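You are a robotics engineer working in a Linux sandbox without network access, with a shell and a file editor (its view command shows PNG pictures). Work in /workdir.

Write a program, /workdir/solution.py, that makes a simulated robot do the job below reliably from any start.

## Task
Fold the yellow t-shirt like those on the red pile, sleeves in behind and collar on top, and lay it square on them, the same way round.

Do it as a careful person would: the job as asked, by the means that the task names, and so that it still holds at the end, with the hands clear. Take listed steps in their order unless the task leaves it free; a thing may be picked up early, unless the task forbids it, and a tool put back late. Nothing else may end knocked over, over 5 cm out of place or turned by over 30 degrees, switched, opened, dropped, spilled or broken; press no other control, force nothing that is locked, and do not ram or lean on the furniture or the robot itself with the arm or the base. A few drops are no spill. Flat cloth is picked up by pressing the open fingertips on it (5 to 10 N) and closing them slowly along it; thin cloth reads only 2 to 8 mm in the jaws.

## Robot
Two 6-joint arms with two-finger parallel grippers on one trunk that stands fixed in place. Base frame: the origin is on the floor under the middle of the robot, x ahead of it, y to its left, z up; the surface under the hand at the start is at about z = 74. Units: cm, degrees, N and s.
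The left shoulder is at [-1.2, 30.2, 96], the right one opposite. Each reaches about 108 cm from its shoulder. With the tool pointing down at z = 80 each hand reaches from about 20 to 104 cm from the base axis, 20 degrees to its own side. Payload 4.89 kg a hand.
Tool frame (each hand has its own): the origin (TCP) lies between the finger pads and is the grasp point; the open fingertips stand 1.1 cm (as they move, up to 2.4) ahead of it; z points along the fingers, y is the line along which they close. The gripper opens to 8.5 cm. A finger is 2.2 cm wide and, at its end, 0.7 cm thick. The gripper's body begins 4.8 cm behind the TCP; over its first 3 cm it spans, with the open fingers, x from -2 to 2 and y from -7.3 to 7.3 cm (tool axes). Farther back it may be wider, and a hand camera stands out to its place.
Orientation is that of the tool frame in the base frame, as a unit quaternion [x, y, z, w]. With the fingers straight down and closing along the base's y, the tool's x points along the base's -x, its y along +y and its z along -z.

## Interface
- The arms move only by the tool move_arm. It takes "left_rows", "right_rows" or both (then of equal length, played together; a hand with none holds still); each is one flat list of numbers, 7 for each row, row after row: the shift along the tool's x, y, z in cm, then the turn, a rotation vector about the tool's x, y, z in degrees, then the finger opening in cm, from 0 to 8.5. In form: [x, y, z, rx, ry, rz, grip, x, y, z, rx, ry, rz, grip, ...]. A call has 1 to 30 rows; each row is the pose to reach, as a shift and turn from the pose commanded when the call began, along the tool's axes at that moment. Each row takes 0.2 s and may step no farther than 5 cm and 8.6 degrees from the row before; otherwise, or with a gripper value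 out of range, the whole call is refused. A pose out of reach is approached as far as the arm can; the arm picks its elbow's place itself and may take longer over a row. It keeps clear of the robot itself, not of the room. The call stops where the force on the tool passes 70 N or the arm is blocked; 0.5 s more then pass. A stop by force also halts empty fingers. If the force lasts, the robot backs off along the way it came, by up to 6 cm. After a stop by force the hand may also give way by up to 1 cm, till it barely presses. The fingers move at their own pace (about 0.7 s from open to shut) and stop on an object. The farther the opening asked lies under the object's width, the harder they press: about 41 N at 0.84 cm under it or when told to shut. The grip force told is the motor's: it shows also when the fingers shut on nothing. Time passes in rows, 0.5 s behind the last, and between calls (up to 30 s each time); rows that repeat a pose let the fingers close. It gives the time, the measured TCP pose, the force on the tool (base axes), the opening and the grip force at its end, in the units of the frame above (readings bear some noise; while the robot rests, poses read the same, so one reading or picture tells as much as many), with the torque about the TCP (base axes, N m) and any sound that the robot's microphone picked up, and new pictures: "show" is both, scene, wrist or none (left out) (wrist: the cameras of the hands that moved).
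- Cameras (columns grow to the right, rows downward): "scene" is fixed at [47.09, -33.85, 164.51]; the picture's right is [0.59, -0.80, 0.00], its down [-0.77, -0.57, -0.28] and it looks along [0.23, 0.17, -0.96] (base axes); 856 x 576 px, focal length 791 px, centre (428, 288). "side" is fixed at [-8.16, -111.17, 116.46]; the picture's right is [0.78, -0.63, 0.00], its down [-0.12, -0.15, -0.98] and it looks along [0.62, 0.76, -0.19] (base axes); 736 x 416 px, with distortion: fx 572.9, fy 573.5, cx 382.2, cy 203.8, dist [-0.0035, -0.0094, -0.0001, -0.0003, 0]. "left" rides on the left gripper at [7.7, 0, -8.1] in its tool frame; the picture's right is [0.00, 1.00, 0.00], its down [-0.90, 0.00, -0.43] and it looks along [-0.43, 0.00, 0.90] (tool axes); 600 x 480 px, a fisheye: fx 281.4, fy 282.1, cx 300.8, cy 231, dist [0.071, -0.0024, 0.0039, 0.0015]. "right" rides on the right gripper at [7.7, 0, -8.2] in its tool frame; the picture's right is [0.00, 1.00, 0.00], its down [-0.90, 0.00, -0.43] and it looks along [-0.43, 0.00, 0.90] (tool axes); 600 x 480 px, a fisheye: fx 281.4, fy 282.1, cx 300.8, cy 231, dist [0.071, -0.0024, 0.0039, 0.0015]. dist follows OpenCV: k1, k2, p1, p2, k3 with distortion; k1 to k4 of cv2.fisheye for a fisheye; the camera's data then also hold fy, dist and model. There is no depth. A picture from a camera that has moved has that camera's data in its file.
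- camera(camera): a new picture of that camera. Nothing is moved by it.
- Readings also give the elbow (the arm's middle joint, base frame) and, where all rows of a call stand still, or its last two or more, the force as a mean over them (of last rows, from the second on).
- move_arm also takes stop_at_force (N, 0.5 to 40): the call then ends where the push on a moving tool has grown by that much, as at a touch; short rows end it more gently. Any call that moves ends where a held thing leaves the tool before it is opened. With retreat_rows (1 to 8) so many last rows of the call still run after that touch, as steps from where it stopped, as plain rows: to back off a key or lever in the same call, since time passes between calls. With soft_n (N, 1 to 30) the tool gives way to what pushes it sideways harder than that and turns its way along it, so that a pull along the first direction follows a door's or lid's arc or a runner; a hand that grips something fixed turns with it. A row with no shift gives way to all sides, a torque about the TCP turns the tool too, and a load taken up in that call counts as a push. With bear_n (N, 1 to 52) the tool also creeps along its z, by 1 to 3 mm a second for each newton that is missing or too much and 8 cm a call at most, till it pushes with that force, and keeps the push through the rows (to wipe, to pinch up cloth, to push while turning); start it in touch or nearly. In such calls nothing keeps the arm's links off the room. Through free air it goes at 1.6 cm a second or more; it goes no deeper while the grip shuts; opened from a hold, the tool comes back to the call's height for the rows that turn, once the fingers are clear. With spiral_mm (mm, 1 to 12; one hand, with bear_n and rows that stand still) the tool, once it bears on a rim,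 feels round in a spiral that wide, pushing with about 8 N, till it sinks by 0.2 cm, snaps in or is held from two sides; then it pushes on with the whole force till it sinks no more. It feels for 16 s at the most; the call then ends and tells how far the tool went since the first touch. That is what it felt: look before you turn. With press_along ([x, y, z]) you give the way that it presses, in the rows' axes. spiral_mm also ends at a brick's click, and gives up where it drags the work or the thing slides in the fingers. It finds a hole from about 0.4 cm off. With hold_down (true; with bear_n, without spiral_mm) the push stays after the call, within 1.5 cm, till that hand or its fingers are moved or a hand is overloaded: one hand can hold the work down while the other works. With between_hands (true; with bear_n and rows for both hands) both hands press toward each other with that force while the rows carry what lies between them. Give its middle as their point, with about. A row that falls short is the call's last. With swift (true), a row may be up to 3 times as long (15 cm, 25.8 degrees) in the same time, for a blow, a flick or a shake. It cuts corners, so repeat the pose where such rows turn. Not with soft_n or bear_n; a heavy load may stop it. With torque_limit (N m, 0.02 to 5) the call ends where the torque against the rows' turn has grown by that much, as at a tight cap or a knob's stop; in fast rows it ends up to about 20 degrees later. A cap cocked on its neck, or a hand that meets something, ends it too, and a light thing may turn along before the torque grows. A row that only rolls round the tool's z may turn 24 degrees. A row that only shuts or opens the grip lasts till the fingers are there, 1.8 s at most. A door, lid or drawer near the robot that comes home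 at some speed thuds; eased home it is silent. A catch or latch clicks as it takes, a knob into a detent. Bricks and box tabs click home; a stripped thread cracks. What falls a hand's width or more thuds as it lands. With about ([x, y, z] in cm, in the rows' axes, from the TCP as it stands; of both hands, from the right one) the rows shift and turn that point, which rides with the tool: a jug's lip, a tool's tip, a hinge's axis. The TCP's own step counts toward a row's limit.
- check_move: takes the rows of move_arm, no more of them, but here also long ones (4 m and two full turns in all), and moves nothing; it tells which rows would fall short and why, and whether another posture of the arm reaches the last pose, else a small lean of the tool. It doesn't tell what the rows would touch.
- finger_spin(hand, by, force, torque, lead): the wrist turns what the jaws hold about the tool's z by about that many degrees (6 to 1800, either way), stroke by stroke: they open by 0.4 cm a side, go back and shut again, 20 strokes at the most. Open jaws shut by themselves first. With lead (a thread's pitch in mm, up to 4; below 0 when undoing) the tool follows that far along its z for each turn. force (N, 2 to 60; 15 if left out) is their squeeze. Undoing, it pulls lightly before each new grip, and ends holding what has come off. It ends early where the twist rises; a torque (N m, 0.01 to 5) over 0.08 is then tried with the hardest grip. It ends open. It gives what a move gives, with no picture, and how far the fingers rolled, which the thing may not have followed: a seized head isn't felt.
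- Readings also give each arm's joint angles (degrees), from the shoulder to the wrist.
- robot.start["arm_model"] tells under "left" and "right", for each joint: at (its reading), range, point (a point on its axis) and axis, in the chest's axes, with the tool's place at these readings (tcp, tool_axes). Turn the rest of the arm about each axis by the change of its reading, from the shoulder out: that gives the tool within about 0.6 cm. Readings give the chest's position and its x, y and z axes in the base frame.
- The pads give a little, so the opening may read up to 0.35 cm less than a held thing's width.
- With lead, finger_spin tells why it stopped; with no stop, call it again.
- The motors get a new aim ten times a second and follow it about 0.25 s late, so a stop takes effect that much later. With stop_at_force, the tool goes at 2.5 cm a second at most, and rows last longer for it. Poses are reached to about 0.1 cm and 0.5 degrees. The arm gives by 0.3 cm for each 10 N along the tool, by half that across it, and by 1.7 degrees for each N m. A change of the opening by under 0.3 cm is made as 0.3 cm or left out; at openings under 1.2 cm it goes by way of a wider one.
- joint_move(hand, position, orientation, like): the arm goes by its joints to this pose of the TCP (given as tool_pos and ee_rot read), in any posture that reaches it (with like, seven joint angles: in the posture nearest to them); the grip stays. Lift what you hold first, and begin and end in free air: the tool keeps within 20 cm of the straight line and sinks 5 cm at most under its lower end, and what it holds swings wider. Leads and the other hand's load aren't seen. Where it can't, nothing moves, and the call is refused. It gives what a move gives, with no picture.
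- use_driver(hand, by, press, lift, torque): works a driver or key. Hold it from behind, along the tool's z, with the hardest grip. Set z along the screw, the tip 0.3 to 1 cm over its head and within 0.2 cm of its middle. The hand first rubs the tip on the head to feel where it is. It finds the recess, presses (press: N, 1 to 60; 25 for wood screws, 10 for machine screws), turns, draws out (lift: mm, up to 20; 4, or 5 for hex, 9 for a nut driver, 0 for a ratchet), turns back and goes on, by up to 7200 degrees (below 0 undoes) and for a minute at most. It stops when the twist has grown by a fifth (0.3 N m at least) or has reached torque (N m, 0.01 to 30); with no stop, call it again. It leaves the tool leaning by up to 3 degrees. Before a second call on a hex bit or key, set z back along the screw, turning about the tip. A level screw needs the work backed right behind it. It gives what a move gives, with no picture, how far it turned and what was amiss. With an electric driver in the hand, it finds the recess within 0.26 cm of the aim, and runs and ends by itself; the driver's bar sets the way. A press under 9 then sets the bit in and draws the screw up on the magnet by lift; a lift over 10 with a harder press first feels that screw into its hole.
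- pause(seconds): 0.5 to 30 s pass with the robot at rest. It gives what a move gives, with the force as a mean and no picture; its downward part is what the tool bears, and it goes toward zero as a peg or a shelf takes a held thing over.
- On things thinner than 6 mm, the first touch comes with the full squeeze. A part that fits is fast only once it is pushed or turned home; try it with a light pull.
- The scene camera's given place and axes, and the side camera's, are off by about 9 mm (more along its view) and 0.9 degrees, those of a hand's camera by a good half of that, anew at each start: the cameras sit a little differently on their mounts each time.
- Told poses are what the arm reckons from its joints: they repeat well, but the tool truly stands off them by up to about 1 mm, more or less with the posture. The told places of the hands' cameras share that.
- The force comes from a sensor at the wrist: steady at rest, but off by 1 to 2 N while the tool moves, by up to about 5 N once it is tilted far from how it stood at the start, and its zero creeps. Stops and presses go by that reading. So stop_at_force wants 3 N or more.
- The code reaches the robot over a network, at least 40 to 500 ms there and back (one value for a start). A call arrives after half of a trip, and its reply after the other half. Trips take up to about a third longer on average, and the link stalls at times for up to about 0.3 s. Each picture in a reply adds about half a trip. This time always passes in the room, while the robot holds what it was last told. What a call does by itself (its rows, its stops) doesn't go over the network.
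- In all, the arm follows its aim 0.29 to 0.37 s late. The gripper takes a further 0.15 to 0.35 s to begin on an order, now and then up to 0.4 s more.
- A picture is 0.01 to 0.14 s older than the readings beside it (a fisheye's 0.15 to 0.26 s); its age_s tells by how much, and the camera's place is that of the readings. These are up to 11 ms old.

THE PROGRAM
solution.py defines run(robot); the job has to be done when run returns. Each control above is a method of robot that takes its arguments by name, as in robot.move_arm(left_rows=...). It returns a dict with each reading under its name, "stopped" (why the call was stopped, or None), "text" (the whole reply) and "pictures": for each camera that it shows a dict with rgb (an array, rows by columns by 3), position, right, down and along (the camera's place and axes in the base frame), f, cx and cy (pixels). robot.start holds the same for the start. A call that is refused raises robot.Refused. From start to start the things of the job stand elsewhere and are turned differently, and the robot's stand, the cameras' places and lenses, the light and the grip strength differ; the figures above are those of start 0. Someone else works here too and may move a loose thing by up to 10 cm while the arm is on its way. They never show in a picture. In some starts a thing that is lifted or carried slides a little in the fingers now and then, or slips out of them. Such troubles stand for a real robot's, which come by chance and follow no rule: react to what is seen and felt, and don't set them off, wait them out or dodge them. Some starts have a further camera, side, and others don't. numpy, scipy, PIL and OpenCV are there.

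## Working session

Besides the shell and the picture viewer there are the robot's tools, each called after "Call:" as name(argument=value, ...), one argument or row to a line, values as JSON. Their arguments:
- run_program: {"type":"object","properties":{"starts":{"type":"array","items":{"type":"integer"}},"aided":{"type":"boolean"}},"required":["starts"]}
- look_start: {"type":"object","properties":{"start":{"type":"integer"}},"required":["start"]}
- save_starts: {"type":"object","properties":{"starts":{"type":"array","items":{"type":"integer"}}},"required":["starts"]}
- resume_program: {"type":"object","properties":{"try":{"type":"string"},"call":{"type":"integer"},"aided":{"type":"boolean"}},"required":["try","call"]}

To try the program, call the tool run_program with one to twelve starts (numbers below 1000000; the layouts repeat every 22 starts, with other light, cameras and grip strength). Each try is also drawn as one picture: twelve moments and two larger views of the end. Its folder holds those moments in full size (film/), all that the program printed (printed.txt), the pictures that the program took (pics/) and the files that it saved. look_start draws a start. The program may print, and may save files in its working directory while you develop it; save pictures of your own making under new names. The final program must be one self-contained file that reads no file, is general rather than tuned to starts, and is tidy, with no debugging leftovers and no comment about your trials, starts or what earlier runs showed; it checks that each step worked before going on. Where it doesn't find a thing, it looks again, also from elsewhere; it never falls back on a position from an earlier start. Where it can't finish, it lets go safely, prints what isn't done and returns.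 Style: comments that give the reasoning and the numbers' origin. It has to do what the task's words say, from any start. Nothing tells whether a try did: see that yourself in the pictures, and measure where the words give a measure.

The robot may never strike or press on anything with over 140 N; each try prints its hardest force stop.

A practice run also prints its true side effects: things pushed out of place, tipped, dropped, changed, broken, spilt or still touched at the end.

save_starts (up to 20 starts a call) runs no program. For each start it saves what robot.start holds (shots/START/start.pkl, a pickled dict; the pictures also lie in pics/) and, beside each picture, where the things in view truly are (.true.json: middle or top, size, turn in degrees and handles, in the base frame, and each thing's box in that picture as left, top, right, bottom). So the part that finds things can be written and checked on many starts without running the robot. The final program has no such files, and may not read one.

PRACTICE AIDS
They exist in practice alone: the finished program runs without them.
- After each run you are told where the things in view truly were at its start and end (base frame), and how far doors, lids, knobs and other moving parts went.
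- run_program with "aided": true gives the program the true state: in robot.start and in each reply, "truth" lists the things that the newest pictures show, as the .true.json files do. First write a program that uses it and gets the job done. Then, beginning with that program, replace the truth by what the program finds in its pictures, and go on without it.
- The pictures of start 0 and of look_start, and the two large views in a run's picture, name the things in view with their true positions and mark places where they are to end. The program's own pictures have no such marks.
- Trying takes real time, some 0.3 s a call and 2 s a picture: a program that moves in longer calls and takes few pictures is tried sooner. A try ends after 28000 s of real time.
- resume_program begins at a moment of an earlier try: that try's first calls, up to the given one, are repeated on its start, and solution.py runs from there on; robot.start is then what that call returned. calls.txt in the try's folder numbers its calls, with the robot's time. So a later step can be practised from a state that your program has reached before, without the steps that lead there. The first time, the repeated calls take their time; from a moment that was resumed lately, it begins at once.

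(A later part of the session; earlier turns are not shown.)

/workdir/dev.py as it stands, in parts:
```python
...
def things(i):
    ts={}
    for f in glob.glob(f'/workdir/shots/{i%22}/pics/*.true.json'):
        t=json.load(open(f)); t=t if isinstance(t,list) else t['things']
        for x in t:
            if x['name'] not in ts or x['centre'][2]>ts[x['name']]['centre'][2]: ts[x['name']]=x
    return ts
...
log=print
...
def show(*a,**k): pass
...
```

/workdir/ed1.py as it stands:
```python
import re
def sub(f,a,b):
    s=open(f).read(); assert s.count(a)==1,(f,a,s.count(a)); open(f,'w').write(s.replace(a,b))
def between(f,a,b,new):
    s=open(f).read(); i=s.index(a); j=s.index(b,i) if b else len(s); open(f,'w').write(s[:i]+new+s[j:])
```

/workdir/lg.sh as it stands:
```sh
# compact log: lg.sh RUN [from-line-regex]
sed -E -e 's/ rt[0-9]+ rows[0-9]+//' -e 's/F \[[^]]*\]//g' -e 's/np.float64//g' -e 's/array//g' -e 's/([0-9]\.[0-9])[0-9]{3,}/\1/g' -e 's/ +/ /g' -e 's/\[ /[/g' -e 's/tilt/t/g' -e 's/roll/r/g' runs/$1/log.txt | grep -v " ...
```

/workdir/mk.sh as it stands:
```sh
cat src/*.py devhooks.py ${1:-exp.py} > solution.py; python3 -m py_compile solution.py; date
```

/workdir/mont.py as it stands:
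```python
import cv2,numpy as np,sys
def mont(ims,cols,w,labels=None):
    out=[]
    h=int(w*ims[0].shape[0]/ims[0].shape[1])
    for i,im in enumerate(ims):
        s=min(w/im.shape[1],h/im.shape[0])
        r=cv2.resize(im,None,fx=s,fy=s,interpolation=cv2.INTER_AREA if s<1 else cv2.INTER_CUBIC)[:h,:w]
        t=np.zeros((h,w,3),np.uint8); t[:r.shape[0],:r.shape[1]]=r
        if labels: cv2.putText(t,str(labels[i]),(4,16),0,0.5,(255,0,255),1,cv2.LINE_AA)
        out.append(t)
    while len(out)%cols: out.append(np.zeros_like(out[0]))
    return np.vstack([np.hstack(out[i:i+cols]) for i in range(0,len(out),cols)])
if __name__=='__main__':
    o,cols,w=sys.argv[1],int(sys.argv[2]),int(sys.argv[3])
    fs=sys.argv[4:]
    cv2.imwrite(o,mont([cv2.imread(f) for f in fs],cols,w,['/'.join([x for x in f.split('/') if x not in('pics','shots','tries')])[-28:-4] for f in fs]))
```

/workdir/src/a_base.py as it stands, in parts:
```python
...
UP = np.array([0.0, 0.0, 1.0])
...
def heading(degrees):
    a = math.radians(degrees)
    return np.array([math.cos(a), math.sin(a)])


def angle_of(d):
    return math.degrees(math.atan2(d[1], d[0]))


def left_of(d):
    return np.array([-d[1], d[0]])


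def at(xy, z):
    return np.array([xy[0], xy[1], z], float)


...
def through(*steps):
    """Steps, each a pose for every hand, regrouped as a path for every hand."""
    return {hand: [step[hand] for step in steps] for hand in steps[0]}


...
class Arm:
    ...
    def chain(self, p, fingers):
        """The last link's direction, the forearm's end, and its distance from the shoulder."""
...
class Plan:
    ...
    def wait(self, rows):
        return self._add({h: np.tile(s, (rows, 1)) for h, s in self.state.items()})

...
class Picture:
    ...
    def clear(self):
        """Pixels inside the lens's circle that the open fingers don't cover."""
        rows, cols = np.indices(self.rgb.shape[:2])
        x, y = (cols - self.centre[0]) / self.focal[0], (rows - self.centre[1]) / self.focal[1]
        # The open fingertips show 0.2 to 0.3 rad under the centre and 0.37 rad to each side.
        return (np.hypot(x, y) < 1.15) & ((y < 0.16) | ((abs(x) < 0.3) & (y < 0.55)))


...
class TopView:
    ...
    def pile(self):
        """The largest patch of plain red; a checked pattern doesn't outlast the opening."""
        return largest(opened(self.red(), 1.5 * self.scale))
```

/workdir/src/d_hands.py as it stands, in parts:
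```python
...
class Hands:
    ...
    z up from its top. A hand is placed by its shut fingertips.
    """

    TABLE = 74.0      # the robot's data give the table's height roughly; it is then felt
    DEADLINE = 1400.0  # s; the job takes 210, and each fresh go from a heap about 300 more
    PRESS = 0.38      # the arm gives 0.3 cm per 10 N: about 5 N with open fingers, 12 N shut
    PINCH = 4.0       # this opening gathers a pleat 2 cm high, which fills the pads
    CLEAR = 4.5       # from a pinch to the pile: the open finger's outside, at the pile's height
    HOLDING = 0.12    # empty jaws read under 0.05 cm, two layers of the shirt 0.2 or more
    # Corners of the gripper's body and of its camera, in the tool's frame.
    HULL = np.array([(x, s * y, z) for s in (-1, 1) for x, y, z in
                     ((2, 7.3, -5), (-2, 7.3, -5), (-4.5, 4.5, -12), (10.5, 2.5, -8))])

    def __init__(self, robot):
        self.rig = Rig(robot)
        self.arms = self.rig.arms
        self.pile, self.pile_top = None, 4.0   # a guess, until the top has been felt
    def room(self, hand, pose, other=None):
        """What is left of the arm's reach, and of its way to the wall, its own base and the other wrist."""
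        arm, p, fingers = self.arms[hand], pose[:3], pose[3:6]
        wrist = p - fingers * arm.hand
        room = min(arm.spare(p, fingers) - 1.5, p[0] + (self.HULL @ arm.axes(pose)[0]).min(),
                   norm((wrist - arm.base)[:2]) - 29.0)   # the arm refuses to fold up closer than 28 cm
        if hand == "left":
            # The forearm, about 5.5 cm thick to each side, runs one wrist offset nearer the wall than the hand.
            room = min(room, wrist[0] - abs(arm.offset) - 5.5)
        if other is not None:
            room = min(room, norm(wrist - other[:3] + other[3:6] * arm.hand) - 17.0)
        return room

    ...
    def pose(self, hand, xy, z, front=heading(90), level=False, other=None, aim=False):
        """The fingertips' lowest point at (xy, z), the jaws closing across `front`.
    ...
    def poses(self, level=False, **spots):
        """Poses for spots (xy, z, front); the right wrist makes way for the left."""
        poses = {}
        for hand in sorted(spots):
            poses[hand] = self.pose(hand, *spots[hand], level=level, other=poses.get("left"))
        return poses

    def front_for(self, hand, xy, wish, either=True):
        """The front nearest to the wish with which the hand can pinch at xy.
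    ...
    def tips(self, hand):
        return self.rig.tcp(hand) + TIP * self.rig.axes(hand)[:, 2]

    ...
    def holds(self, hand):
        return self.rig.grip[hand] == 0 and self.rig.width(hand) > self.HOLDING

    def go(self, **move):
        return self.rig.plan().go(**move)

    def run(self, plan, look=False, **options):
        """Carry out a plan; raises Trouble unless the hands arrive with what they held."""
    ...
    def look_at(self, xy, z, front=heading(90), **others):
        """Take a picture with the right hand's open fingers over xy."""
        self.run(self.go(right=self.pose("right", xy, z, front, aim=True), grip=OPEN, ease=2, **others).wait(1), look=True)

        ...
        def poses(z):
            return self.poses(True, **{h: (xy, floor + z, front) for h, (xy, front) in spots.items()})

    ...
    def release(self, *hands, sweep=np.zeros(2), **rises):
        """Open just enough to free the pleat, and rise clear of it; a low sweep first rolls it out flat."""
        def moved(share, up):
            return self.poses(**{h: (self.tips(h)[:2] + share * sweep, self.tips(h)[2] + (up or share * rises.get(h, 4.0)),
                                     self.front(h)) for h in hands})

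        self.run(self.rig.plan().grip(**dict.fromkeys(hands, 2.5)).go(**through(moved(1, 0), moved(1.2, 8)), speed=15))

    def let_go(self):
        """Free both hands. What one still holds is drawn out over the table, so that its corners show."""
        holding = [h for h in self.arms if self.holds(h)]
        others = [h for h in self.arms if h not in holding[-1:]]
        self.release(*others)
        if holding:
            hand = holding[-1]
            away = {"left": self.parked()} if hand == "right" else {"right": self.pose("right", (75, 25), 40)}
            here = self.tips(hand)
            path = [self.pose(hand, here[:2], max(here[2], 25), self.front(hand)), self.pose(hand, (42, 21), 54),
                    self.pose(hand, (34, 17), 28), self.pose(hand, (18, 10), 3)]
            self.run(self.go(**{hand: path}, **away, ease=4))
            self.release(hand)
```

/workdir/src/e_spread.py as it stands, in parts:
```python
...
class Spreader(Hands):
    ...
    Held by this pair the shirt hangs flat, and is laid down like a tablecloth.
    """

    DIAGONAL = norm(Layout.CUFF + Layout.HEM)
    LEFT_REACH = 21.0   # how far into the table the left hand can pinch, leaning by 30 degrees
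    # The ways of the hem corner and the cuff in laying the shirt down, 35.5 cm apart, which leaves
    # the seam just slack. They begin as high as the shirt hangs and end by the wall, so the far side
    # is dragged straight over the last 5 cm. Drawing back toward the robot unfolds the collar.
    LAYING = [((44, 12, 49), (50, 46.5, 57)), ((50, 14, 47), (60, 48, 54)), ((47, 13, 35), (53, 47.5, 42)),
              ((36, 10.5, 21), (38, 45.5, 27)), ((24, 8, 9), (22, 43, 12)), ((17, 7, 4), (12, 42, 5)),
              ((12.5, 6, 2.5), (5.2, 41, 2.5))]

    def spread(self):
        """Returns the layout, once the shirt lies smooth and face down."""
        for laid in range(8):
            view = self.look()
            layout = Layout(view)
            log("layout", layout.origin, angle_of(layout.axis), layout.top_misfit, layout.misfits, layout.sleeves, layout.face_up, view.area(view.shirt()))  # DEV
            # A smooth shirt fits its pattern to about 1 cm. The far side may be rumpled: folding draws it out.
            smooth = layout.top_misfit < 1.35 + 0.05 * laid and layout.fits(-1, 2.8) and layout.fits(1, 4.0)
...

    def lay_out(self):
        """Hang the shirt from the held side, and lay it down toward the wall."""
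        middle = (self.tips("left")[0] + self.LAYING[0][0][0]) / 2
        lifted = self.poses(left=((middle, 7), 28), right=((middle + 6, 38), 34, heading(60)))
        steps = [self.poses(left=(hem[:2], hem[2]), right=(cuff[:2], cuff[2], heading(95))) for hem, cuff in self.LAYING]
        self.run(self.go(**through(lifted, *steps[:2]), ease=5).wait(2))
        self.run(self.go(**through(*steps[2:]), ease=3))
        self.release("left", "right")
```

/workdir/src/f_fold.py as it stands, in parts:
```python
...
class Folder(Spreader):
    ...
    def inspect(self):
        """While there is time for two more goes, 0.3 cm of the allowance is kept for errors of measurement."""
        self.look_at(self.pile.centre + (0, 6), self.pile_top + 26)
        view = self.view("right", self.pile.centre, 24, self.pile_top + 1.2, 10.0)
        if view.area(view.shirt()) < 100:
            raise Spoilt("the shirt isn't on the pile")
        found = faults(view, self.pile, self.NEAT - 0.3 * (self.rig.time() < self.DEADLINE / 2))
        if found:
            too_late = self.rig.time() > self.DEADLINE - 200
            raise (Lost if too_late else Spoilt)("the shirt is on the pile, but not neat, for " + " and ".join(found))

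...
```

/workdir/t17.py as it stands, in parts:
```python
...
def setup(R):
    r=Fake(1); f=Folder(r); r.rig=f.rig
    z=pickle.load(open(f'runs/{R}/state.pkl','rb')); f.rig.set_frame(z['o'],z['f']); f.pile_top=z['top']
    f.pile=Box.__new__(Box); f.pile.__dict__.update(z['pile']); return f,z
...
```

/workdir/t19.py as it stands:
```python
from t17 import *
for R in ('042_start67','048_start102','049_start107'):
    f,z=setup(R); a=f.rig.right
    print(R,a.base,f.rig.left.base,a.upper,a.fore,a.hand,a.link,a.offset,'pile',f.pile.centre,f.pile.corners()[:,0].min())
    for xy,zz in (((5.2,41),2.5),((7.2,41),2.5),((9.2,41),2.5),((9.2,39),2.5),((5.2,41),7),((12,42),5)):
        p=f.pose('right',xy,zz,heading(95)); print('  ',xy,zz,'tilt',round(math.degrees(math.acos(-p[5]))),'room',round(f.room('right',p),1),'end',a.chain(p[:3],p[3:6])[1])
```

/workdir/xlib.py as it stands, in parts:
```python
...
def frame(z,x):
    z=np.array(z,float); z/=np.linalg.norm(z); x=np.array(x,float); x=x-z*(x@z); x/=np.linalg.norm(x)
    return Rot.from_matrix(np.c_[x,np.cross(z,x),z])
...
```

```bash
cd /workdir && python3 idn.py 049_start105; sh lg.sh 049_start105 200 | tail -30; python3 t19.py
```

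```text
== 049_start105
t38.5 layout [12.6 -6.4] 57.4 5.4 {-1: (28.6), 1: (28.4)} {-1: (11.0), 1: (13.2)} False 348.5
t65.8 trail R= neck4 cufD17 | tip [33.3 22.8] hemB2 hemA5 | len 40.4 w 0.44
t78.5 trail R= neck4 cufD17 | tip [29.1  7.6] hemB2 hemA3 | len 42.3 w 0.44
t97.7    third L= hemB0 hemA9 | []
t135.8 trail R= cufC4 neck20 | tip [33.6 25.5] hemA7 hemB11 | len 38.1 w 0.52
t148.3 trail R= cufC4 neck20 | tip [20.2 11.3] hemA10 cufD12 | len 41.5 w 0.48
t163.2    third L= hemA10 hemB18 | [('hemB7', (12, 14)), ('cufD2', (19, 18))]
t189.4 trail R= cufD0 neck21 | tip [27.8 14.7] hemB1 cufC16 | len 49.2 w 0.41
t205.3    third L= hemB2 cufC27 | [('cufC1', (16, 16)), ('neck6', (13, 38))]
t227.5 layout [25.5  2.4] 85.8 0.7 {-1: (7.4), 1: (13.1)} {-1: (26.5), 1: (24.1)} False 1349.7
t254.8 layout [23.3 -0.4] 83.5 0.7 {-1: (3.9), 1: (7.6)} {-1: (26.6), 1: (26.8)} False 1534.6
t282.1 layout [23.8 -0. ] 84.1 0.8 {-1: (2.4), 1: (4.9)} {-1: (26.3), 1: (26.3)} False 1588.8
t296.5 TROUBLE the shirt slipped from the left hand
t313.4 layout [ 28.4 -21.4] 80.1 2.7 {-1: (26.4), 1: (28.9)} {-1: (17.9), 1: (14.0)} False 437.4
t338.3 trail R= cufD0 neck24 | tip [31.  11.1] hemB1 cufC6 | len 50.6 w 0.41
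t357.2    third L= hemB2 hemA15 | [('cufC10', (11, 12)), ('cufC1', (20, 14)), ('neck6', (14, 38))]
t379.6 layout [25.1  1.3] 84.8 0.6 {-1: (9.1), 1: (9.8)} {-1: (26.7), 1: (25.3)} False 1312.9
t407.0 layout [25.5  1.4] 86.6 0.6 {-1: (4.1), 1: (5.5)} {-1: (26.6), 1: (26.4)} False 1517.0
t433.0 layout [25.  3.] 84.6 0.5 {-1: (1.9), 1: (2.3)} {-1: (25.7), 1: (25.8)} True 1620.0
t459.2 layout [25.3  3.3] 86.4 1.0 {-1: (1.6), 1: (5.8)} {-1: (25.8), 1: (27.4)} False 1610.2
t482.8 layout [23.  -3.9] 96.3 3.3 {-1: (8.3), 1: (8.9)} {-1: (15.8), 1: (24.0)} True 1181.5
t506.1 trail R= cufC3 neck16 | tip [32.3 13.2] hemA1 cufD7 | len 48.6 w 0.48
t525.6    third L= hemA2 cufD9 | [('hemB1', (10, 20))]
t551.8 trail R= hemB1 hemA24 | tip [26.3 17.7] cufD2 neck9 | len 47.9 w 0.30
t564.9 trail R= hemB2 hemA24 | tip [22.4 13.1] cufD2 neck10 | len 48.3 w 0.30
t584.2    third L= cufD1 neck22 | [('neck4', (14, 15)), ('cufC1', (17, 40))]
t607.8 trail R= cufC2 neck23 | tip [31.5 15.5] cufD1 hemA6 | len 46.9 w 0.37
t623.3    third L= cufD1 hemA27 | [('hemA1', (19, 11)), ('hemB0', (15, 45))]
trail [26.3 17.7] [0.2 -1. ] 56.3 47.9
t560.1 l [35.9 -34. 26. ] t0 r-3 w8.51 r [24. 3.5 57.1] t6 r5 w0.30 
t564.9 l [29.9 5.5 24.3] t6 r-5 w8.51 r [50.5 49.5 15.1] t0 r-15 w0.30 
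trail [22.4 13.1] [0.1 -1. ] 58.7 48.3
t573.5 l [22.3 14.2 0.3] t15 r-1 w0.41 r [50.5 49.5 15.1] t0 r-15 w0.30 
t577.2 l [36.9 6.6 42.1] t23 r0 w0.37 r [45.2 53. 42.3] t14 r-8 w0.30 
t581.3 l [16. 6.4 14.2] t9 r-12 w0.37 r [24.2 53.3 14.3] t15 r-21 w8.51 
t584.2 l [16. 6.4 14.2] t9 r-12 w0.37 r [44. 26. 33.9] t0 r-27 w8.51 
third [(([32.1, 19. ]), 36, ([13.7, 15.2])), (([39.3, 42.4]), 92, ([16.7, 39.5]))]
t585.8 l [18. 9.3 3.6] t5 r-12 w0.37 r [44. 26. 33.9] t0 r-27 w8.51 
t588.1 l [18. 9.4 11.7] t5 r-12 w2.48 r [44. 26. 33.9] t0 r-27 w8.51 
t592.2 l [35.9 -34.2 25.9] t0 r-3 w8.51 r [39.4 42.4 16.1] t0 r89 w8.51 
t596.6 l [35.8 -34.2 25.9] t0 r-3 w8.51 r [38.4 41.8 0.2] t0 r88 w0.41 
t602.5 l [36. -34. 26.1] t0 r-3 w8.51 r [23.6 3.7 62.6] t14 r5 w0.41 
t607.8 l [29.9 5.4 23.8] t5 r-5 w8.51 r [53.3 54.3 14.8] t0 r-12 w0.37 
trail [31.5 15.5] [-0.3 -0.9] 81.4 46.9
t611.9 l [31.8 16.7 0.4] t21 r-25 w0.30 r [53.3 54.3 14.9] t0 r-12 w0.37 
t615.6 l [37.1 7.9 42.2] t27 r0 w0.30 r [44.9 53.1 42.2] t14 r-8 w0.37 
t620.4 l [15.9 7.6 14.3] t9 r-12 w0.30 r [23.9 53.3 14.4] t18 r-21 w8.51 
t623.3 l [15.9 7.6 14.3] t9 r-12 w0.30 r [44. 25.9 33.9] t0 r-27 w8.51 
third [(([36.6, 15.3]), 77, ([19.1, 11.1])), (([38.7, 49.1]), 77, ([15.2, 44.8]))]
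t624.9 l [11.8 6.6 3.9] t18 r-15 w0.30 r [44. 25.9 33.9] t0 r-27 w8.51 
t627.2 l [11.8 6.6 12.2] t17 r-16 w2.48 r [44. 25.9 33.9] t0 r-27 w8.51 
t631.8 l [35.8 -34.1 26. ] t0 r-3 w8.51 r [7.8 3.8 15.9] t0 r63 w8.51 
t635.2 l [35.9 -34.1 26. ] t0 r-3 w8.51 r [11.9 5.8 0.3] t0 r65 w0.30 
t643.6 l [35.9 10.3 20.3] t12 r-2 w8.51 r [38.6 42.2 14. ] t0 r-25 w0.22 
t647.8 l [36.7 15.9 0.5] t24 r24 w0.33 r [38.6 42.2 14. ] t0 r-25 w0.22 
t653.0 l [50. 14.2 47.4] t50 r15 w0.30 r [60.1 48.1 54.2] t15 r-3 w0.22 
t658.0 l [12.5 5.7 2.8] t14 r-14 w0.30 r [5.3 40.7 3. ] t23 r-40 w0.22 
t660.1 l [12.6 5.8 11.1] t15 r-15 w2.48 r [5.3 40.7 11.4] t26 r-46 w2.55 
042_start67 [ 84.24 -22.71  21.98] [ 24.86 -82.12  21.98] 42.50004702383351 39.204549609777686 24.20392855314526 9.994825995941738 13.392213708670008 pile [78.29 17.59] 66.74845856316675
   (5.2, 41) 2.5 tilt 27 room 0.7 end [30.51 35.89 22.21]
   (7.2, 41) 2.5 tilt 21 room 0.1 end [30.76 36.91 24.18]
   (9.2, 41) 2.5 tilt 18 room 0.4 end [31.81 37.32 25.08]
   (9.2, 39) 2.5 tilt 15 room 0.5 end [30.93 36.42 25.92]
   (5.2, 41) 7 tilt 27 room 0.6 end [30.51 35.89 26.71]
   (12, 42) 5 tilt 15 room 0.5 end [33.61 38.5  28.42]
048_start102 [ 90.14 -26.64  22.  ] [ 31.66 -86.95  22.  ] 42.50004702383351 39.204549609777686 24.20392855314526 9.994825995941738 13.392213708670008 pile [67.82 33.48] 54.24050075453961
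   (5.2, 41) 2.5 tilt 60 room -0.4 end [36.51 31.97  8.13]
   (7.2, 41) 2.5 tilt 48 room 0.3 end [36.98 32.46 13.73]
   (9.2, 41) 2.5 tilt 39 room 0.2 end [37.25 33.28 17.62]
   (9.2, 39) 2.5 tilt 36 room 0.7 end [36.72 32.15 18.84]
   (5.2, 41) 7 tilt 57 room 0.1 end [36.23 32.11 14.06]
   (12, 42) 5 tilt 33 room 0.1 end [38.55 34.63 22.51]
049_start107 [ 90.86 -28.42  21.99] [ 31.03 -87.38  21.99] 42.50004702383351 39.204549609777686 24.20392855314526 9.994825995941738 13.392213708670008 pile [78.65 31.95] 66.41994134124896
   (5.2, 41) 2.5 tilt 60 room -2.1 end [36.41 31.74  8.12]
   (7.2, 41) 2.5 tilt 60 room -0.6 end [38.32 31.34  8.13]
   (9.2, 41) 2.5 tilt 48 room 0.1 end [38.8  31.85 13.73]
   (9.2, 39) 2.5 tilt 42 room 0.4 end [37.89 31.   16.36]
   (5.2, 41) 7 tilt 63 room -1.4 end [36.63 31.65 11.18]
   (12, 42) 5 tilt 39 room 0.0 end [39.78 33.37 20.12]
```

```bash
cd /workdir && ls runs/049_start105 | head -20; ls runs/049_start105/film; tail -3 runs/049_start105/log.txt | cut -c1-250; cat runs/049_start105/printed.txt | head -20; cat dev.py; cat exp_survey.py
```

```text
calls.txt
film
film.png
frame.npz
log.txt
pics
printed.txt
solution.py
state.pkl
top01.png
top02.png
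top03.png
top04.png
top05.png
top06.png
top07.png
top08.png
top09.png
top10.png
top11.png
00_0s.png
01_28s.png
02_55s.png
03_87s.png
04_114s.png
05_152s.png
06_195s.png
07_251s.png
08_316s.png
09_422s.png
10_533s.png
11_660s.png
   truth [12.6  4.7  2.8] [41.3  5.3  0.2] [53.6 40.3  1. ] [ 5.5 40.6  4. ] [29.7 44.8  1. ] 0.82 78.6
t660.1 rt3702 rows5 l [12.6  5.8 11.1] tilt15 roll-15 w2.48 F [1.1 0.4 0.9] r [ 5.3 40.7 11.4] tilt26 roll-46 w2.55 F [-0.1  1.1 -1.1] 
   truth [11.2  4.9  0.2] [41.3  5.3  0.2] [53.6 40.3  1. ] [ 3.8 40.8  2.5] [29.8 44.9  1. ] 0.84 78.0
trying again: the shirt slipped from the left hand
Not done: the yellow shirt doesn't lie neatly folded on the pile, as too much time has gone
import glob,os,json,pickle,numpy as np,cv2
def source(): return ''.join(open(f).read() for f in sorted(glob.glob('/workdir/src/*.py')))
exec(compile(source(),'main','exec'),globals())
def shot(i): return pickle.load(open(f'/workdir/shots/{i}/start.pkl','rb'))
def loadcam(png):
    c=json.load(open(png[:-4]+'.json')); c['rgb']=cv2.imread(png)[...,::-1].copy(); return c
def save(f,rgb): cv2.imwrite(f,np.ascontiguousarray(rgb[...,::-1]))
from mont import mont
def things(i):
    ts={}
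    for f in glob.glob(f'/workdir/shots/{i%22}/pics/*.true.json'):
        t=json.load(open(f)); t=t if isinstance(t,list) else t['things']
        for x in t:
            if x['name'] not in ts or x['centre'][2]>ts[x['name']]['centre'][2]: ts[x['name']]=x
    return ts
np.set_printoptions(precision=2,suppress=True,linewidth=200)
def runview(run,pic,low=(-4,-8),high=(100,62),z=0.3,scale=10):
    fr=np.load(f'/workdir/runs/{run}/frame.npz')
    if pic is None: f=sorted(glob.glob(f'/workdir/runs/{run}/pics/*_right.png'))[-1]
    else: f=f'/workdir/runs/{run}/pics/{pic}.png'
    return TopView(Picture(loadcam(f),fr['o'],fr['f']),low,high,z,scale)
def draw(v,marks=(),lines=(),g=5):
    im=v.rgb.copy()
    for x in range(-10,110,g):
        for y in range(-10,70,g): cv2.circle(im,tuple(v.cells((x,y)).astype(int)),2 if x%10==0 and y%10==0 else 1,(255,255,255),-1)
    for m in marks: cv2.circle(im,tuple(v.cells(m).astype(int)),3,(255,0,255),1)
    for l in lines: cv2.polylines(im,[v.cells(l).astype(np.int32)],True,(0,0,255),1,cv2.LINE_AA)
    im=np.ascontiguousarray(im[::-1,:,::-1])
    for x in range(0,110,10):
        cv2.putText(im,str(x),(int(v.cells((x,0))[0])-6,im.shape[0]-3),0,0.35,(255,255,0),1)
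        cv2.putText(im,str(x),(2,im.shape[0]-int(v.cells((0,x))[1])+3),0,0.35,(255,255,0),1)
    return im
log=print
def checked(*a): pass
def show(*a,**k): pass
def note(rig,s,p): print('  ',round(rig.now['time_s'],1),*[np.r_[rig.tcp(h)+TIP*rig.axes(h)[:,2],rig.axes(h)[:,2],rig.pose(h)[6]] for h in rig.arms])
def run(robot):
    rig=Rig(robot); R=rig.right; L=rig.left
    log=open('log.txt','w')
    def P(*a): print(*a,file=log,flush=True)
    rig.plan().go(right=R.pose([60,-45,132],front=heading(-45)),speed=25).run(look=True)
    found=find_table(rig.picture('right'),74); P(found,rig.now['time_s'],rig.pose('right'))
    corner,along=found
    rig.set_frame(at(corner,74),np.column_stack([at(along,0),at(left_of(along),0),UP]))
    view=TopView(rig.picture('right'),(0,0),(110,60),4,3)
    pile=view.grid[largest(opened(is_red(view.rgb),4))].mean(0); heap=view.grid[view.shirt()].mean(0)
    P(pile,heap)
    s=rig.plan().go(right=R.pose(at(pile+[-5,0],30),front=heading(180)),speed=25).wait(1).run(look=True); P(s,rig.now['time_s'],rig.pose('right'))
    s=rig.plan().go(right=R.pose(at(heap+[4,0],32),front=heading(180)),left=L.pose([45,-30,30],leaning(30,heading(90)),heading(90)),speed=25).wait(1).run(look=True); P(s,rig.now['time_s'],rig.pose('right'),rig.pose('left'))
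    spot=np.array([45,48])
    s=rig.plan().go(right=R.pose(at(spot,24),front=heading(270)),speed=25,grip=8.5).wait(1).run(look=True); P(s,rig.now['time_s'],rig.pose('right'))
    s=rig.plan().go(right=R.pose(at(spot,4.5),front=heading(270)),grip=0).run(look=True); P(s,rig.now['time_s'],rig.pose('right'),rig.force('right'))
    s=rig.plan().go(right=R.pose(at(spot,0.5),front=heading(270)),speed=1.5).run(stop_at_force=4); P(s,rig.now['time_s'],rig.pose('right'),rig.force('right'))
    s=rig.plan().go(right=R.pose(at(spot,2.1),front=heading(270))).wait(2).run(); P(s,rig.now['time_s'],rig.pose('right'),rig.force('right'))
    s=rig.plan().go(right=R.pose(at(spot,10),front=heading(270))).run(); P(s,rig.now['time_s'],rig.pose('right'),rig.force('right'))
    P(rig.now['text'])
```

View /workdir/runs/049_start105/film.png

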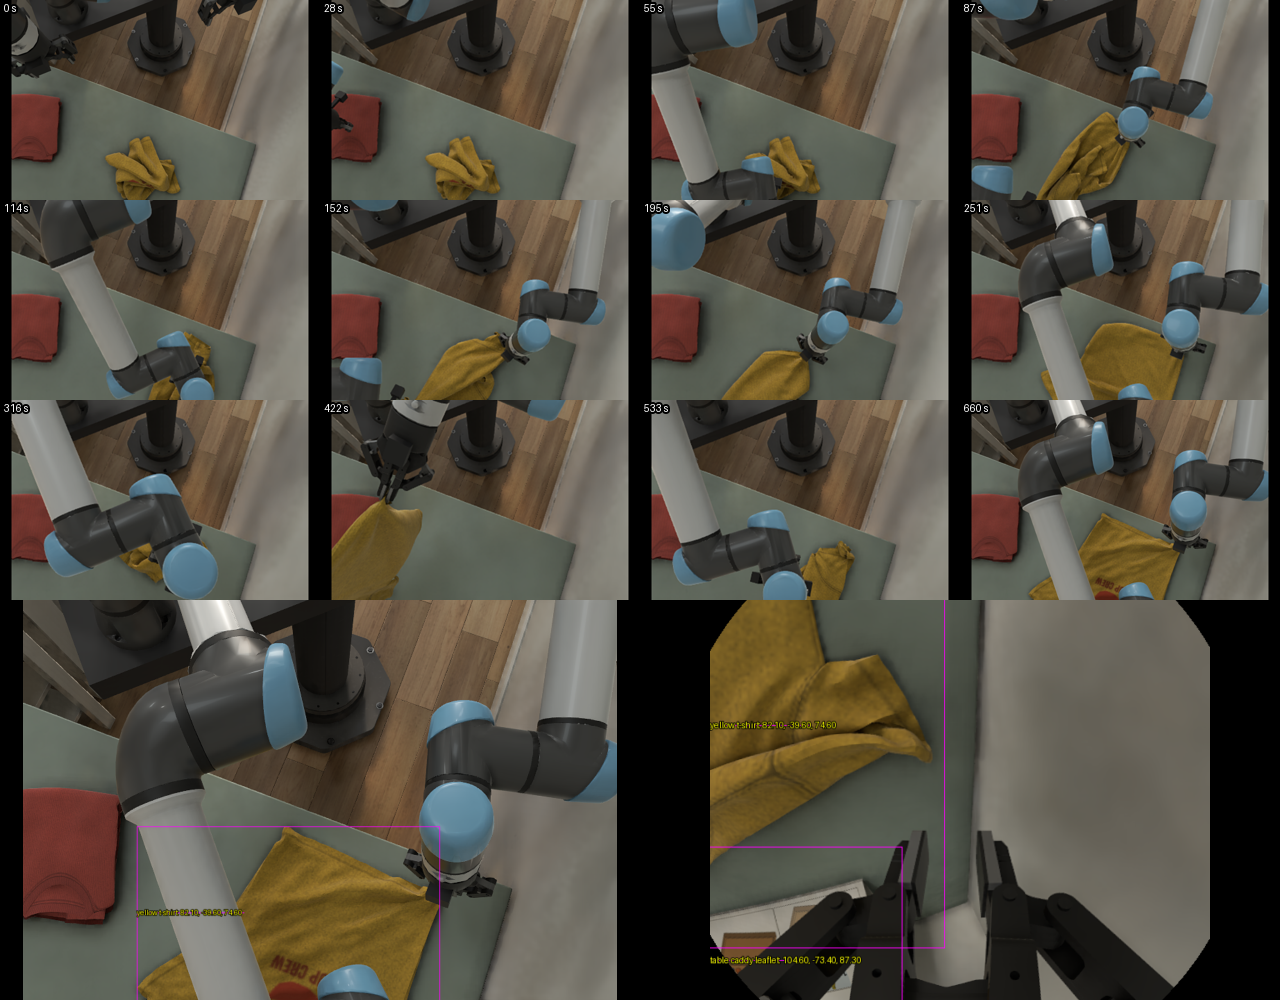

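```bash
cd /workdir && cat > t20.py <<'E'
from dev import *
for i in (0,9):
    for k,v in things(i).items(): print(i,k,{a:b for a,b in v.items() if a in('centre','size','yaw','turn','turn_deg','top_z','yaw_deg')}, list(v.keys()))
E
python3 t20.py; for r in runs/*; do [ -f $r/state.pkl ] && echo -n "$r "; done
```

```text
0 yellow t-shirt {'centre': [69.9, -32.2, 76.6], 'top_z': 82.0} ['name', 'centre', 'corners', 'top_z', 'own_corners', 'lies_open', 'neck', 'box']
0 folded red t-shirt {'centre': [45.0, -61.6, 77.1], 'size': [21.5, 24.4, 2.1], 'yaw': -137.0} ['name', 'centre', 'size', 'yaw', 'tilt', 'foot_top_z', 'box']
9 yellow t-shirt {'centre': [84.7, -37.9, 76.6], 'top_z': 82.0} ['name', 'centre', 'corners', 'top_z', 'own_corners', 'lies_open', 'neck', 'box']
9 folded red t-shirt {'centre': [48.9, -71.4, 77.1], 'size': [21.5, 24.4, 2.1], 'yaw': -149.0} ['name', 'centre', 'size', 'yaw', 'tilt', 'foot_top_z', 'box']
runs/020_start25 runs/020_start27 runs/020_start32 runs/021_start25 runs/022_start25 runs/023_start25 runs/024_start25 runs/025_start25 runs/026_start32 runs/027_start25 runs/028_start32 runs/029_start32 runs/030_start32 runs/031_start32 runs/032_start32 runs/033_start25 runs/034_start25 runs/035_start2 runs/035_start3 runs/035_start5 runs/035_start9 runs/036_start2 runs/036_start3 runs/036_start5 runs/036_start9 runs/037_start44 runs/037_start45 runs/037_start46 runs/037_start48 runs/038_start44 runs/038_start45 runs/038_start46 runs/038_start48 runs/039_start45 runs/040_start45 runs/041_start45 runs/042_start49 runs/042_start50 runs/042_start67 runs/042_start70 runs/043_start67 runs/044_start67 runs/045_start67 runs/046_start45 runs/047_start67 runs/048_start100 runs/048_start101 runs/048_start102 runs/048_start103 runs/049_start104 runs/049_start105 runs/049_start106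 runs/049_start107 
```

```bash
cd /workdir && ls runs | head -40; cat > t20.py <<'E'
from dev import *
import re
seen={}
for r in sorted(glob.glob('runs/*')):
    i=int(r.split('start')[1])
    if os.path.exists(r+'/frame.npz'):
        z=np.load(r+'/frame.npz'); o,f=z['o'],z['f']
    elif os.path.exists(r+'/log.txt'):
        l=open(r+'/log.txt').readline(); a=re.findall(r'array\(\[([^\]]*)\]',l)
        if len(a)<2: continue
        c,al=[np.array([float(x) for x in s.split(',')]) for s in a[:2]]
        o,f=at(c,74),np.column_stack([at(al,0),at(left_of(al),0),UP])
    else: continue
    seen[i%22]=(r,o,f)
for i in range(22):
    t=things(i); y=np.array(t['yellow t-shirt']['centre']); p=t['folded red t-shirt']
    s=f'{i} heap {y[:2]} pile {np.array(p["centre"][:2])} {p["yaw"]}'
    if i in seen:
        r,o,f=seen[i]; s+=f' | {r[5:]} ang {angle_of(f[:2,0]):.1f} R {((np.array([-1.2,-30.2,96])-o)@f)[:2].round(1)} L {((np.array([-1.2,30.2,96])-o)@f)[:2].round(1)} heap {((y-o)@f)[:2].round(1)} pile {((np.array(p["centre"])-o)@f)[:2].round(1)}'
    print(s)
E
python3 t20.py
```

```text
003_start0
004_start0
004_start22
004_start44
005_start0
005_start1
005_start12
005_start13
005_start17
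005_start21
005_start22
005_start3
005_start4
005_start6
005_start7
005_start8
006_start0
006_start1
006_start10
006_start11
006_start2
006_start3
006_start4
006_start5
006_start6
006_start7
006_start8
006_start9
007_start0
007_start12
007_start23
008_start12
009_start12
010_start12
011_start12
012_start12
013_start12
014_start12
015_start12
016_start12
0 heap [ 69.9 -32.2] pile [ 45.  -61.6] -137.0 | 038_start44 ang -135.1 R [ 81.1 -36.5] L [ 38.5 -79.3] heap [32.2 15.1] pile [70.6 18.3]
1 heap [ 67.7 -35.4] pile [ 38.8 -66.1] -128.0 | 047_start67 ang -135.0 R [ 81.  -36.1] L [ 38.3 -78.8] heap [36.  16.3] pile [78.1 17.5]
2 heap [ 78.9 -34.7] pile [ 58.4 -67.9] -150.0 | 038_start46 ang -135.0 R [ 85.7 -36.3] L [ 43.1 -79.1] heap [32.3 23.5] pile [70.2 32.5]
3 heap [ 76.5 -38.4] pile [ 54.9 -69.7] -135.0 | 036_start3 ang -135.1 R [ 81.9 -36.5] L [ 39.3 -79.3] heap [32.6 24.2] pile [70.  31.1]
4 heap [ 74.4 -39.2] pile [ 49.4 -72. ] -164.0 | 042_start70 ang -135.2 R [ 81.4 -36.1] L [ 38.8 -78.9] heap [34.1 23.6] pile [74.9 29.3]
5 heap [ 74.9 -36. ] pile [ 45.3 -58.4] -129.0 | 042_start49 ang -135.7 R [ 82.  -35.8] L [ 39.8 -79. ] heap [31.7 21.5] pile [68.5 16.8]
6 heap [ 68.6 -36.1] pile [ 55.  -69.9] -141.0 | 042_start50 ang -135.5 R [ 81.2 -35.7] L [ 38.9 -78.8] heap [35.6 17.4] pile [69. 32.]
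7 heap [ 69.7 -31.8] pile [ 44.7 -70.2] -123.0 | 006_start7 ang -135.0 R [ 81.4 -36.3] L [ 38.7 -79. ] heap [32.4 15. ] pile [77.2 24.5]
8 heap [ 68.9 -33. ] pile [ 48.9 -77.4] -133.0 | 006_start8 ang -135.1 R [ 81.2 -36.9] L [ 38.5 -79.7] heap [33.5 14.6] pile [79.  31.9]
9 heap [ 84.7 -37.9] pile [ 48.9 -71.4] -149.0 | 036_start9 ang -135.2 R [ 86.4 -41.6] L [ 43.9 -84.4] heap [30.9 24.4] pile [79.9 23. ]
10 heap [ 80.7 -33.9] pile [ 53.1 -63.3] -165.0 | 032_start32 ang -134.8 R [ 80.7 -36. ] L [ 37.9 -78.6] heap [25.6 24.6] pile [65.9 25.8]
11 heap [ 77.2 -36.7] pile [ 41.6 -69.4] -160.0 | 006_start11 ang -135.7 R [ 81.8 -35.2] L [ 39.6 -78.5] heap [30.2 24.2] pile [78.5 22.7]
12 heap [ 66.1 -39.2] pile [ 50.7 -80. ] -130.0 | 048_start100 ang -135.9 R [ 76.7 -36.4] L [ 34.6 -79.7] heap [34.6 16.9] pile [74.1 35.5]
13 heap [ 74.4 -40.3] pile [ 53.  -67.1] -125.0 | 048_start101 ang -134.6 R [ 80.9 -37.1] L [ 37.9 -79.5] heap [35.1 23.9] pile [69.2 27.4]
14 heap [ 79.8 -39.4] pile [ 64.1 -69.4] -115.0 | 048_start102 ang -135.9 R [ 87.1 -40.1] L [ 45.  -83.5] heap [35.4 22.9] pile [67.5 33.5]
15 heap [ 77.1 -35.9] pile [ 46.5 -79.3] -146.0 | 048_start103 ang -135.0 R [ 76.4 -35.7] L [ 33.7 -78.4] heap [25.1 23.8] pile [77.4 32.8]
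16 heap [ 79.9 -38.7] pile [ 49.9 -71.3] -107.0 | 049_start104 ang -134.5 R [ 80.  -36.9] L [ 36.9 -79.2] heap [29.3 27. ] pile [73.6 28.4]
17 heap [ 74.4 -40.6] pile [ 43.7 -70.4] -116.0 | 049_start105 ang -135.7 R [ 81.1 -35.7] L [ 38.9 -78.9] heap [34.3 24.6] pile [77.1 24.4]
18 heap [ 74.4 -37.1] pile [ 45.4 -68.5] -134.0 | 049_start106 ang -134.8 R [ 80.7 -36.9] L [ 37.9 -79.5] heap [32.3 21.5] pile [75.  23.1]
19 heap [ 89.  -34.2] pile [ 57.7 -75.5] -122.0 | 049_start107 ang -134.6 R [ 87.5 -41.8] L [ 44.5 -84.2] heap [27.1 25.3] pile [78.5 31.9]
20 heap [ 82.3 -35.9] pile [ 57.8 -72.6] -103.0
21 heap [ 69.5 -36.6] pile [ 56.6 -67.7] -122.0
```

```bash
cd /workdir && cp -r src old/src_049 && cat > e.py <<'E'
from ed1 import sub, between
D='src/d_hands.py'; E='src/e_spread.py'; F='src/f_fold.py'
sub(D,'''    HOLDING = 0.12    # empty jaws read under 0.05 cm, two layers of the shirt 0.2 or more''',
'''    HOLDING = 0.07    # empty jaws read under 0.05 cm, a thin pleat of the shirt 0.1 or more''')
sub(D,'''        """What is left of the arm's reach, and of its way to the wall, its own base and the other wrist."""
        arm, p, fingers = self.arms[hand], pose[:3], pose[3:6]
        wrist = p - fingers * arm.hand
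''','''        """What is left of the arm's reach, and of its way to the wall, the table, its own base and the other wrist."""
        arm, p, fingers = self.arms[hand], pose[:3], pose[3:6]
        wrist, end = p - fingers * arm.hand, arm.chain(p, fingers)[1]
''')
sub(D,'''        if hand == "left":
            # The forearm, about''','''        if end[1] > -7:
            # A leaning hand lowers the forearm's end, which is about 7 cm thick and has the pile to clear.
            room = min(room, end[2] - 13.0)
        if hand == "left":
            # The forearm, about''')
sub(D,'''        """Free both hands. What one still holds is drawn out over the table, so that its corners show."""
        holding = [h for h in self.arms if self.holds(h)]
''','''        """Free both hands. What one still holds aloft is drawn out over the table, so that its corners show."""
        holding = [h for h in self.arms if self.holds(h) and self.tips(h)[2] > 6]
''')
between(E,'''    def lay_out(self):''',None,'''    def lay_out(self):
        """Hang the shirt from the held side, and lay it down as near the wall as the right arm reaches."""
        def step(hem, cuff):
            return self.poses(left=(hem[:2], hem[2]), right=(cuff[:2], cuff[2], heading(95)))

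        for shift in np.outer(np.arange(0, 10, 0.5), (1, -0.35, 0)):
            last = step(*self.LAYING[-1] + shift)["right"]
            # It is to lean by 40 degrees at most, with which it could also pinch there.
            if self.room("right", last) >= 0 and last[5] < -0.76:
                break
        log("shift", shift)  # DEV
        # Only the end of the way is shifted, as its high part passes close to the pile.
        steps = [step(*spots + shift * min(1.0, i / 4)) for i, spots in enumerate(self.LAYING)]
        middle = (self.tips("left")[0] + self.LAYING[0, 0, 0]) / 2
        lifted = self.poses(left=((middle, 7), 28), right=((middle + 6, 38), 34, heading(60)))
        self.run(self.go(**through(lifted, *steps[:2]), ease=5).wait(2))
        self.run(self.go(**through(*steps[2:]), ease=3))
        self.release("left", "right")
''')
sub(E,'''    LAYING = [((44, 12, 49), (50, 46.5, 57)), ((50, 14, 47), (60, 48, 54)), ((47, 13, 35), (53, 47.5, 42)),
              ((36, 10.5, 21), (38, 45.5, 27)), ((24, 8, 9), (22, 43, 12)), ((17, 7, 4), (12, 42, 5)),
              ((12.5, 6, 2.5), (5.2, 41, 2.5))]
''','''    LAYING = np.array([((44, 12, 49), (50, 46.5, 57)), ((50, 14, 47), (60, 48, 54)), ((47, 13, 35), (53, 47.5, 42)),
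                       ((36, 10.5, 21), (38, 45.5, 27)), ((24, 8, 9), (22, 43, 12)), ((17, 7, 4), (12, 42, 5)),
                       ((12.5, 6, 2.5), (5.2, 41, 2.5))])
''')
sub(F,'''self.look_at(self.pile.centre + (0, 6), self.pile_top + 26)''','''self.look_at(self.pile.centre + (0, 3), self.pile_top + 26)''')
E
python3 e.py; cat > t21.py <<'E'
from t17 import *
import dev
for R in ('042_start67','038_start46','036_start9','048_start102','049_start107'):
    f,z=setup(R); print(R,f.rig.right.base)
    f.rig.grip={'left':0,'right':0}
    f.rig.now=dict(f.rig.now)
    f.run(f.go(**f.poses(left=((30,8),1),right=((40,42),1))))
    f.lay_out()
    for xy in ((10,39),(12,39),(14,39)):
        fr=f.front_for('right',xy,heading(90),False); p=f.pose('right',xy,0,fr,level=True); print(xy,round(angle_of(fr)),round(math.degrees(math.acos(-p[5]))),round(f.room('right',p),1))
E
python3 t21.py; sh lg.sh 048_start102 | grep -v '^t[0-9]' | tail -22
```

```text
042_start67 [ 84.24 -22.71  21.98]
   2.9 [30.    8.    1.   -0.   -0.   -1.   -5.27] [ 40.    42.     1.     0.     0.    -1.   -24.52]
shift [ 0. -0.  0.]
   8.2 [50.   14.   47.86  0.2   0.75 -0.63 16.36] [60.   48.   54.28 -0.08  0.24 -0.97 -3.39]
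   13.1 [ 12.5    6.     2.79  -0.26  -0.04  -0.97 -12.07] [  5.2   41.     3.    -0.35   0.28  -0.89 -41.73]
   14.8 [ 12.5    6.    11.07  -0.26  -0.04  -0.97 -11.56] [  5.2   41.    11.5   -0.35   0.28  -0.89 -48.1 ]
(10, 39) 90 21 0.1
(12, 39) 90 15 0.3
(14, 39) 90 9 0.2
038_start46 [ 88.99 -22.89  21.95]
   2.9 [30.    8.    1.   -0.   -0.   -1.   -8.31] [ 40.    42.     1.     0.     0.    -1.   -27.57]
shift [ 0. -0.  0.]
   8.2 [50.   14.   47.82  0.15  0.73 -0.67 10.92] [60.   48.   54.34 -0.12  0.29 -0.95 -7.32]
   13.3 [ 12.5    6.     2.78  -0.24   0.08  -0.97 -17.47] [  5.2   41.     3.19  -0.5    0.38  -0.78 -47.94]
   15.0 [ 12.5    6.    11.07  -0.24   0.08  -0.97 -18.63] [  5.2   41.    11.88  -0.5    0.38  -0.78 -60.08]
(10, 39) 100 36 0.5
(12, 39) 90 36 0.4
(14, 39) 90 24 0.0
follow [339.6 312.7] [0. -0.2]
final [-2.4 -0.7 -1. 0.9] -3.1 -0.0 -1.9 3.0
TROUBLE the shirt is on the pile, but not neat, for its size 
follow [126. 102.8] [-0.2 -0.5]
layout [77.6 1. ] 101.4 4.9 {-1: (24.7), 1: (24.4)} {-1: (8.8), 1: (14.9)} True 445.76
follow [127.9 104.9] [-0.2 -0.5]
 SHORT right [68.2 32.4 5.5] [68.2 32.4 7.7] right joints allow a turn about the tool's z of: [160.0, -180.0] | stopped in row 12 (right hand): the force on the tool chan
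trail [44.6 28.9] [0.1 -1. ] 55.6 31.2
trail [26.9 23.2] [-1. -0.3] 81.8 43.6
trail [20.2 14.3] [-1. -0.3] 86.1 44.7
third [(([34. , 21.3]), 47, ([15.5, 15.3])), (([37.5, 44.8]), 72, ([14.9, 39.1])), (([26.8, 12.3]), 49, ([10. , 5.2])), (([27.2, 49.3]), 80, ([3.9, 41.8])), (([17.5, 48.7
trail [21.5 27. ] [-0.8 -0.5] 73.3 44.5
trail [15.2 19. ] [-0.9 -0.5] 64.8 45.8
 SHORT left [36.9 7.5 44.6] [37.3 6.6 43.6] left joints allow a turn about the tool's z of: [170.0, -170.0] | right joints allow a turn about the tool's z of: [160.0, -18
third [(([33.6, 16.1]), 79, ([16. , 10.1])), (([34.4, 33.1]), 65, ([13.9, 26.9])), (([22.7, 49.4]), 58, ([-0.5, 40.9])), (([12.3, 39.6]), 56, ([-9. , 29.5])), (([14. , 49
trail [18.9 30. ] [-1. 0.1] 81.3 44.8
trail [26.5 11.3] [0.1 -1. ] 55.8 44.5
third [(([33.3, 31.2]), 77, ([13.2, 24.9])), (([25.2, 44.7]), 43, ([2.8, 36.8])), (([23.4, 49.3]), 58, ([0.3, 41. ])), (([17.8, 49.7]), 79, ([-5.3, 40.4])), (([7.4, 3.8])
trail [28.8 17.3] [-0.4 -0.9] 84.0 47.0
trail [26. 10.7] [-0.4 -0.9] 86.0 47.2
third [(([38.3, 17. ]), 73, ([20.2, 13.1])), (([39.7, 49.4]), 72, ([16. , 45.3])), (([18.4, 49.7]), 66, ([-5. , 41.9])), (([2.4, 3.7]), 85, ([-12.8, -6.2]))]
TROUBLE no two corners of the shirt were found Traceback (most recent call last):
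  File "/workdir/t21.py", line 4, in <module>
    f,z=setup(R); print(R,f.rig.right.base)
        ~~~~~^^^
  File "/workdir/t17.py", line 6, in setup
    f.pile=Box.__new__(Box); f.pile.__dict__.update(z['pile']); return f,z
                             ~~~~~~~~~~~~~~~~~~~~~~^^^^^^^^^^^
TypeError: 'NoneType' object is not iterable
```

```bash
cd /workdir && sed -i "s/'036_start9',//" t21.py && python3 t21.py | tail -17; sh mk.sh exp_full.py
```

```text
   2.9 [30.    8.    1.17 -0.    0.16 -0.99 -9.4 ] [ 40.    42.     1.     0.     0.    -1.   -27.08]
shift [ 3.   -1.05  0.  ]
   8.2 [50.75 13.74 47.95  0.16  0.85 -0.5  15.87] [60.75 47.74 54.45 -0.15  0.38 -0.91 -7.81]
   13.3 [ 15.5    4.95   2.73  -0.13   0.16  -0.98 -17.97] [  8.2   39.95   3.19  -0.49   0.4   -0.78 -46.26]
   15.0 [ 15.5    4.95  10.96  -0.13   0.16  -0.98 -19.22] [  8.2   39.95  11.89  -0.49   0.4   -0.78 -58.78]
(10, 39) 120 36 0.1
(12, 39) 110 36 0.6
(14, 39) 100 33 0.2
049_start107 [ 90.86 -28.42  21.99]
   2.9 [30.    8.    1.23 -0.    0.21 -0.98 -9.02] [ 40.    42.     1.     0.     0.    -1.   -26.97]
shift [ 5.   -1.75  0.  ]
   8.2 [51.25 13.56 47.95  0.17  0.85 -0.5  16.97] [61.25 47.56 54.45 -0.15  0.38 -0.91 -7.75]
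   13.3 [ 17.5    4.25   2.61  -0.06   0.08  -0.99 -16.32] [ 10.2   39.25   3.19  -0.48   0.4   -0.78 -45.37]
   15.0 [ 17.5    4.25  10.79  -0.1    0.12  -0.99 -16.62] [ 10.2   39.25  11.88  -0.48   0.4   -0.78 -58.08]
(10, 39) 140 39 0.2
(12, 39) 120 36 0.0
(14, 39) 110 36 0.5
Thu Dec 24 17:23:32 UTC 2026
```

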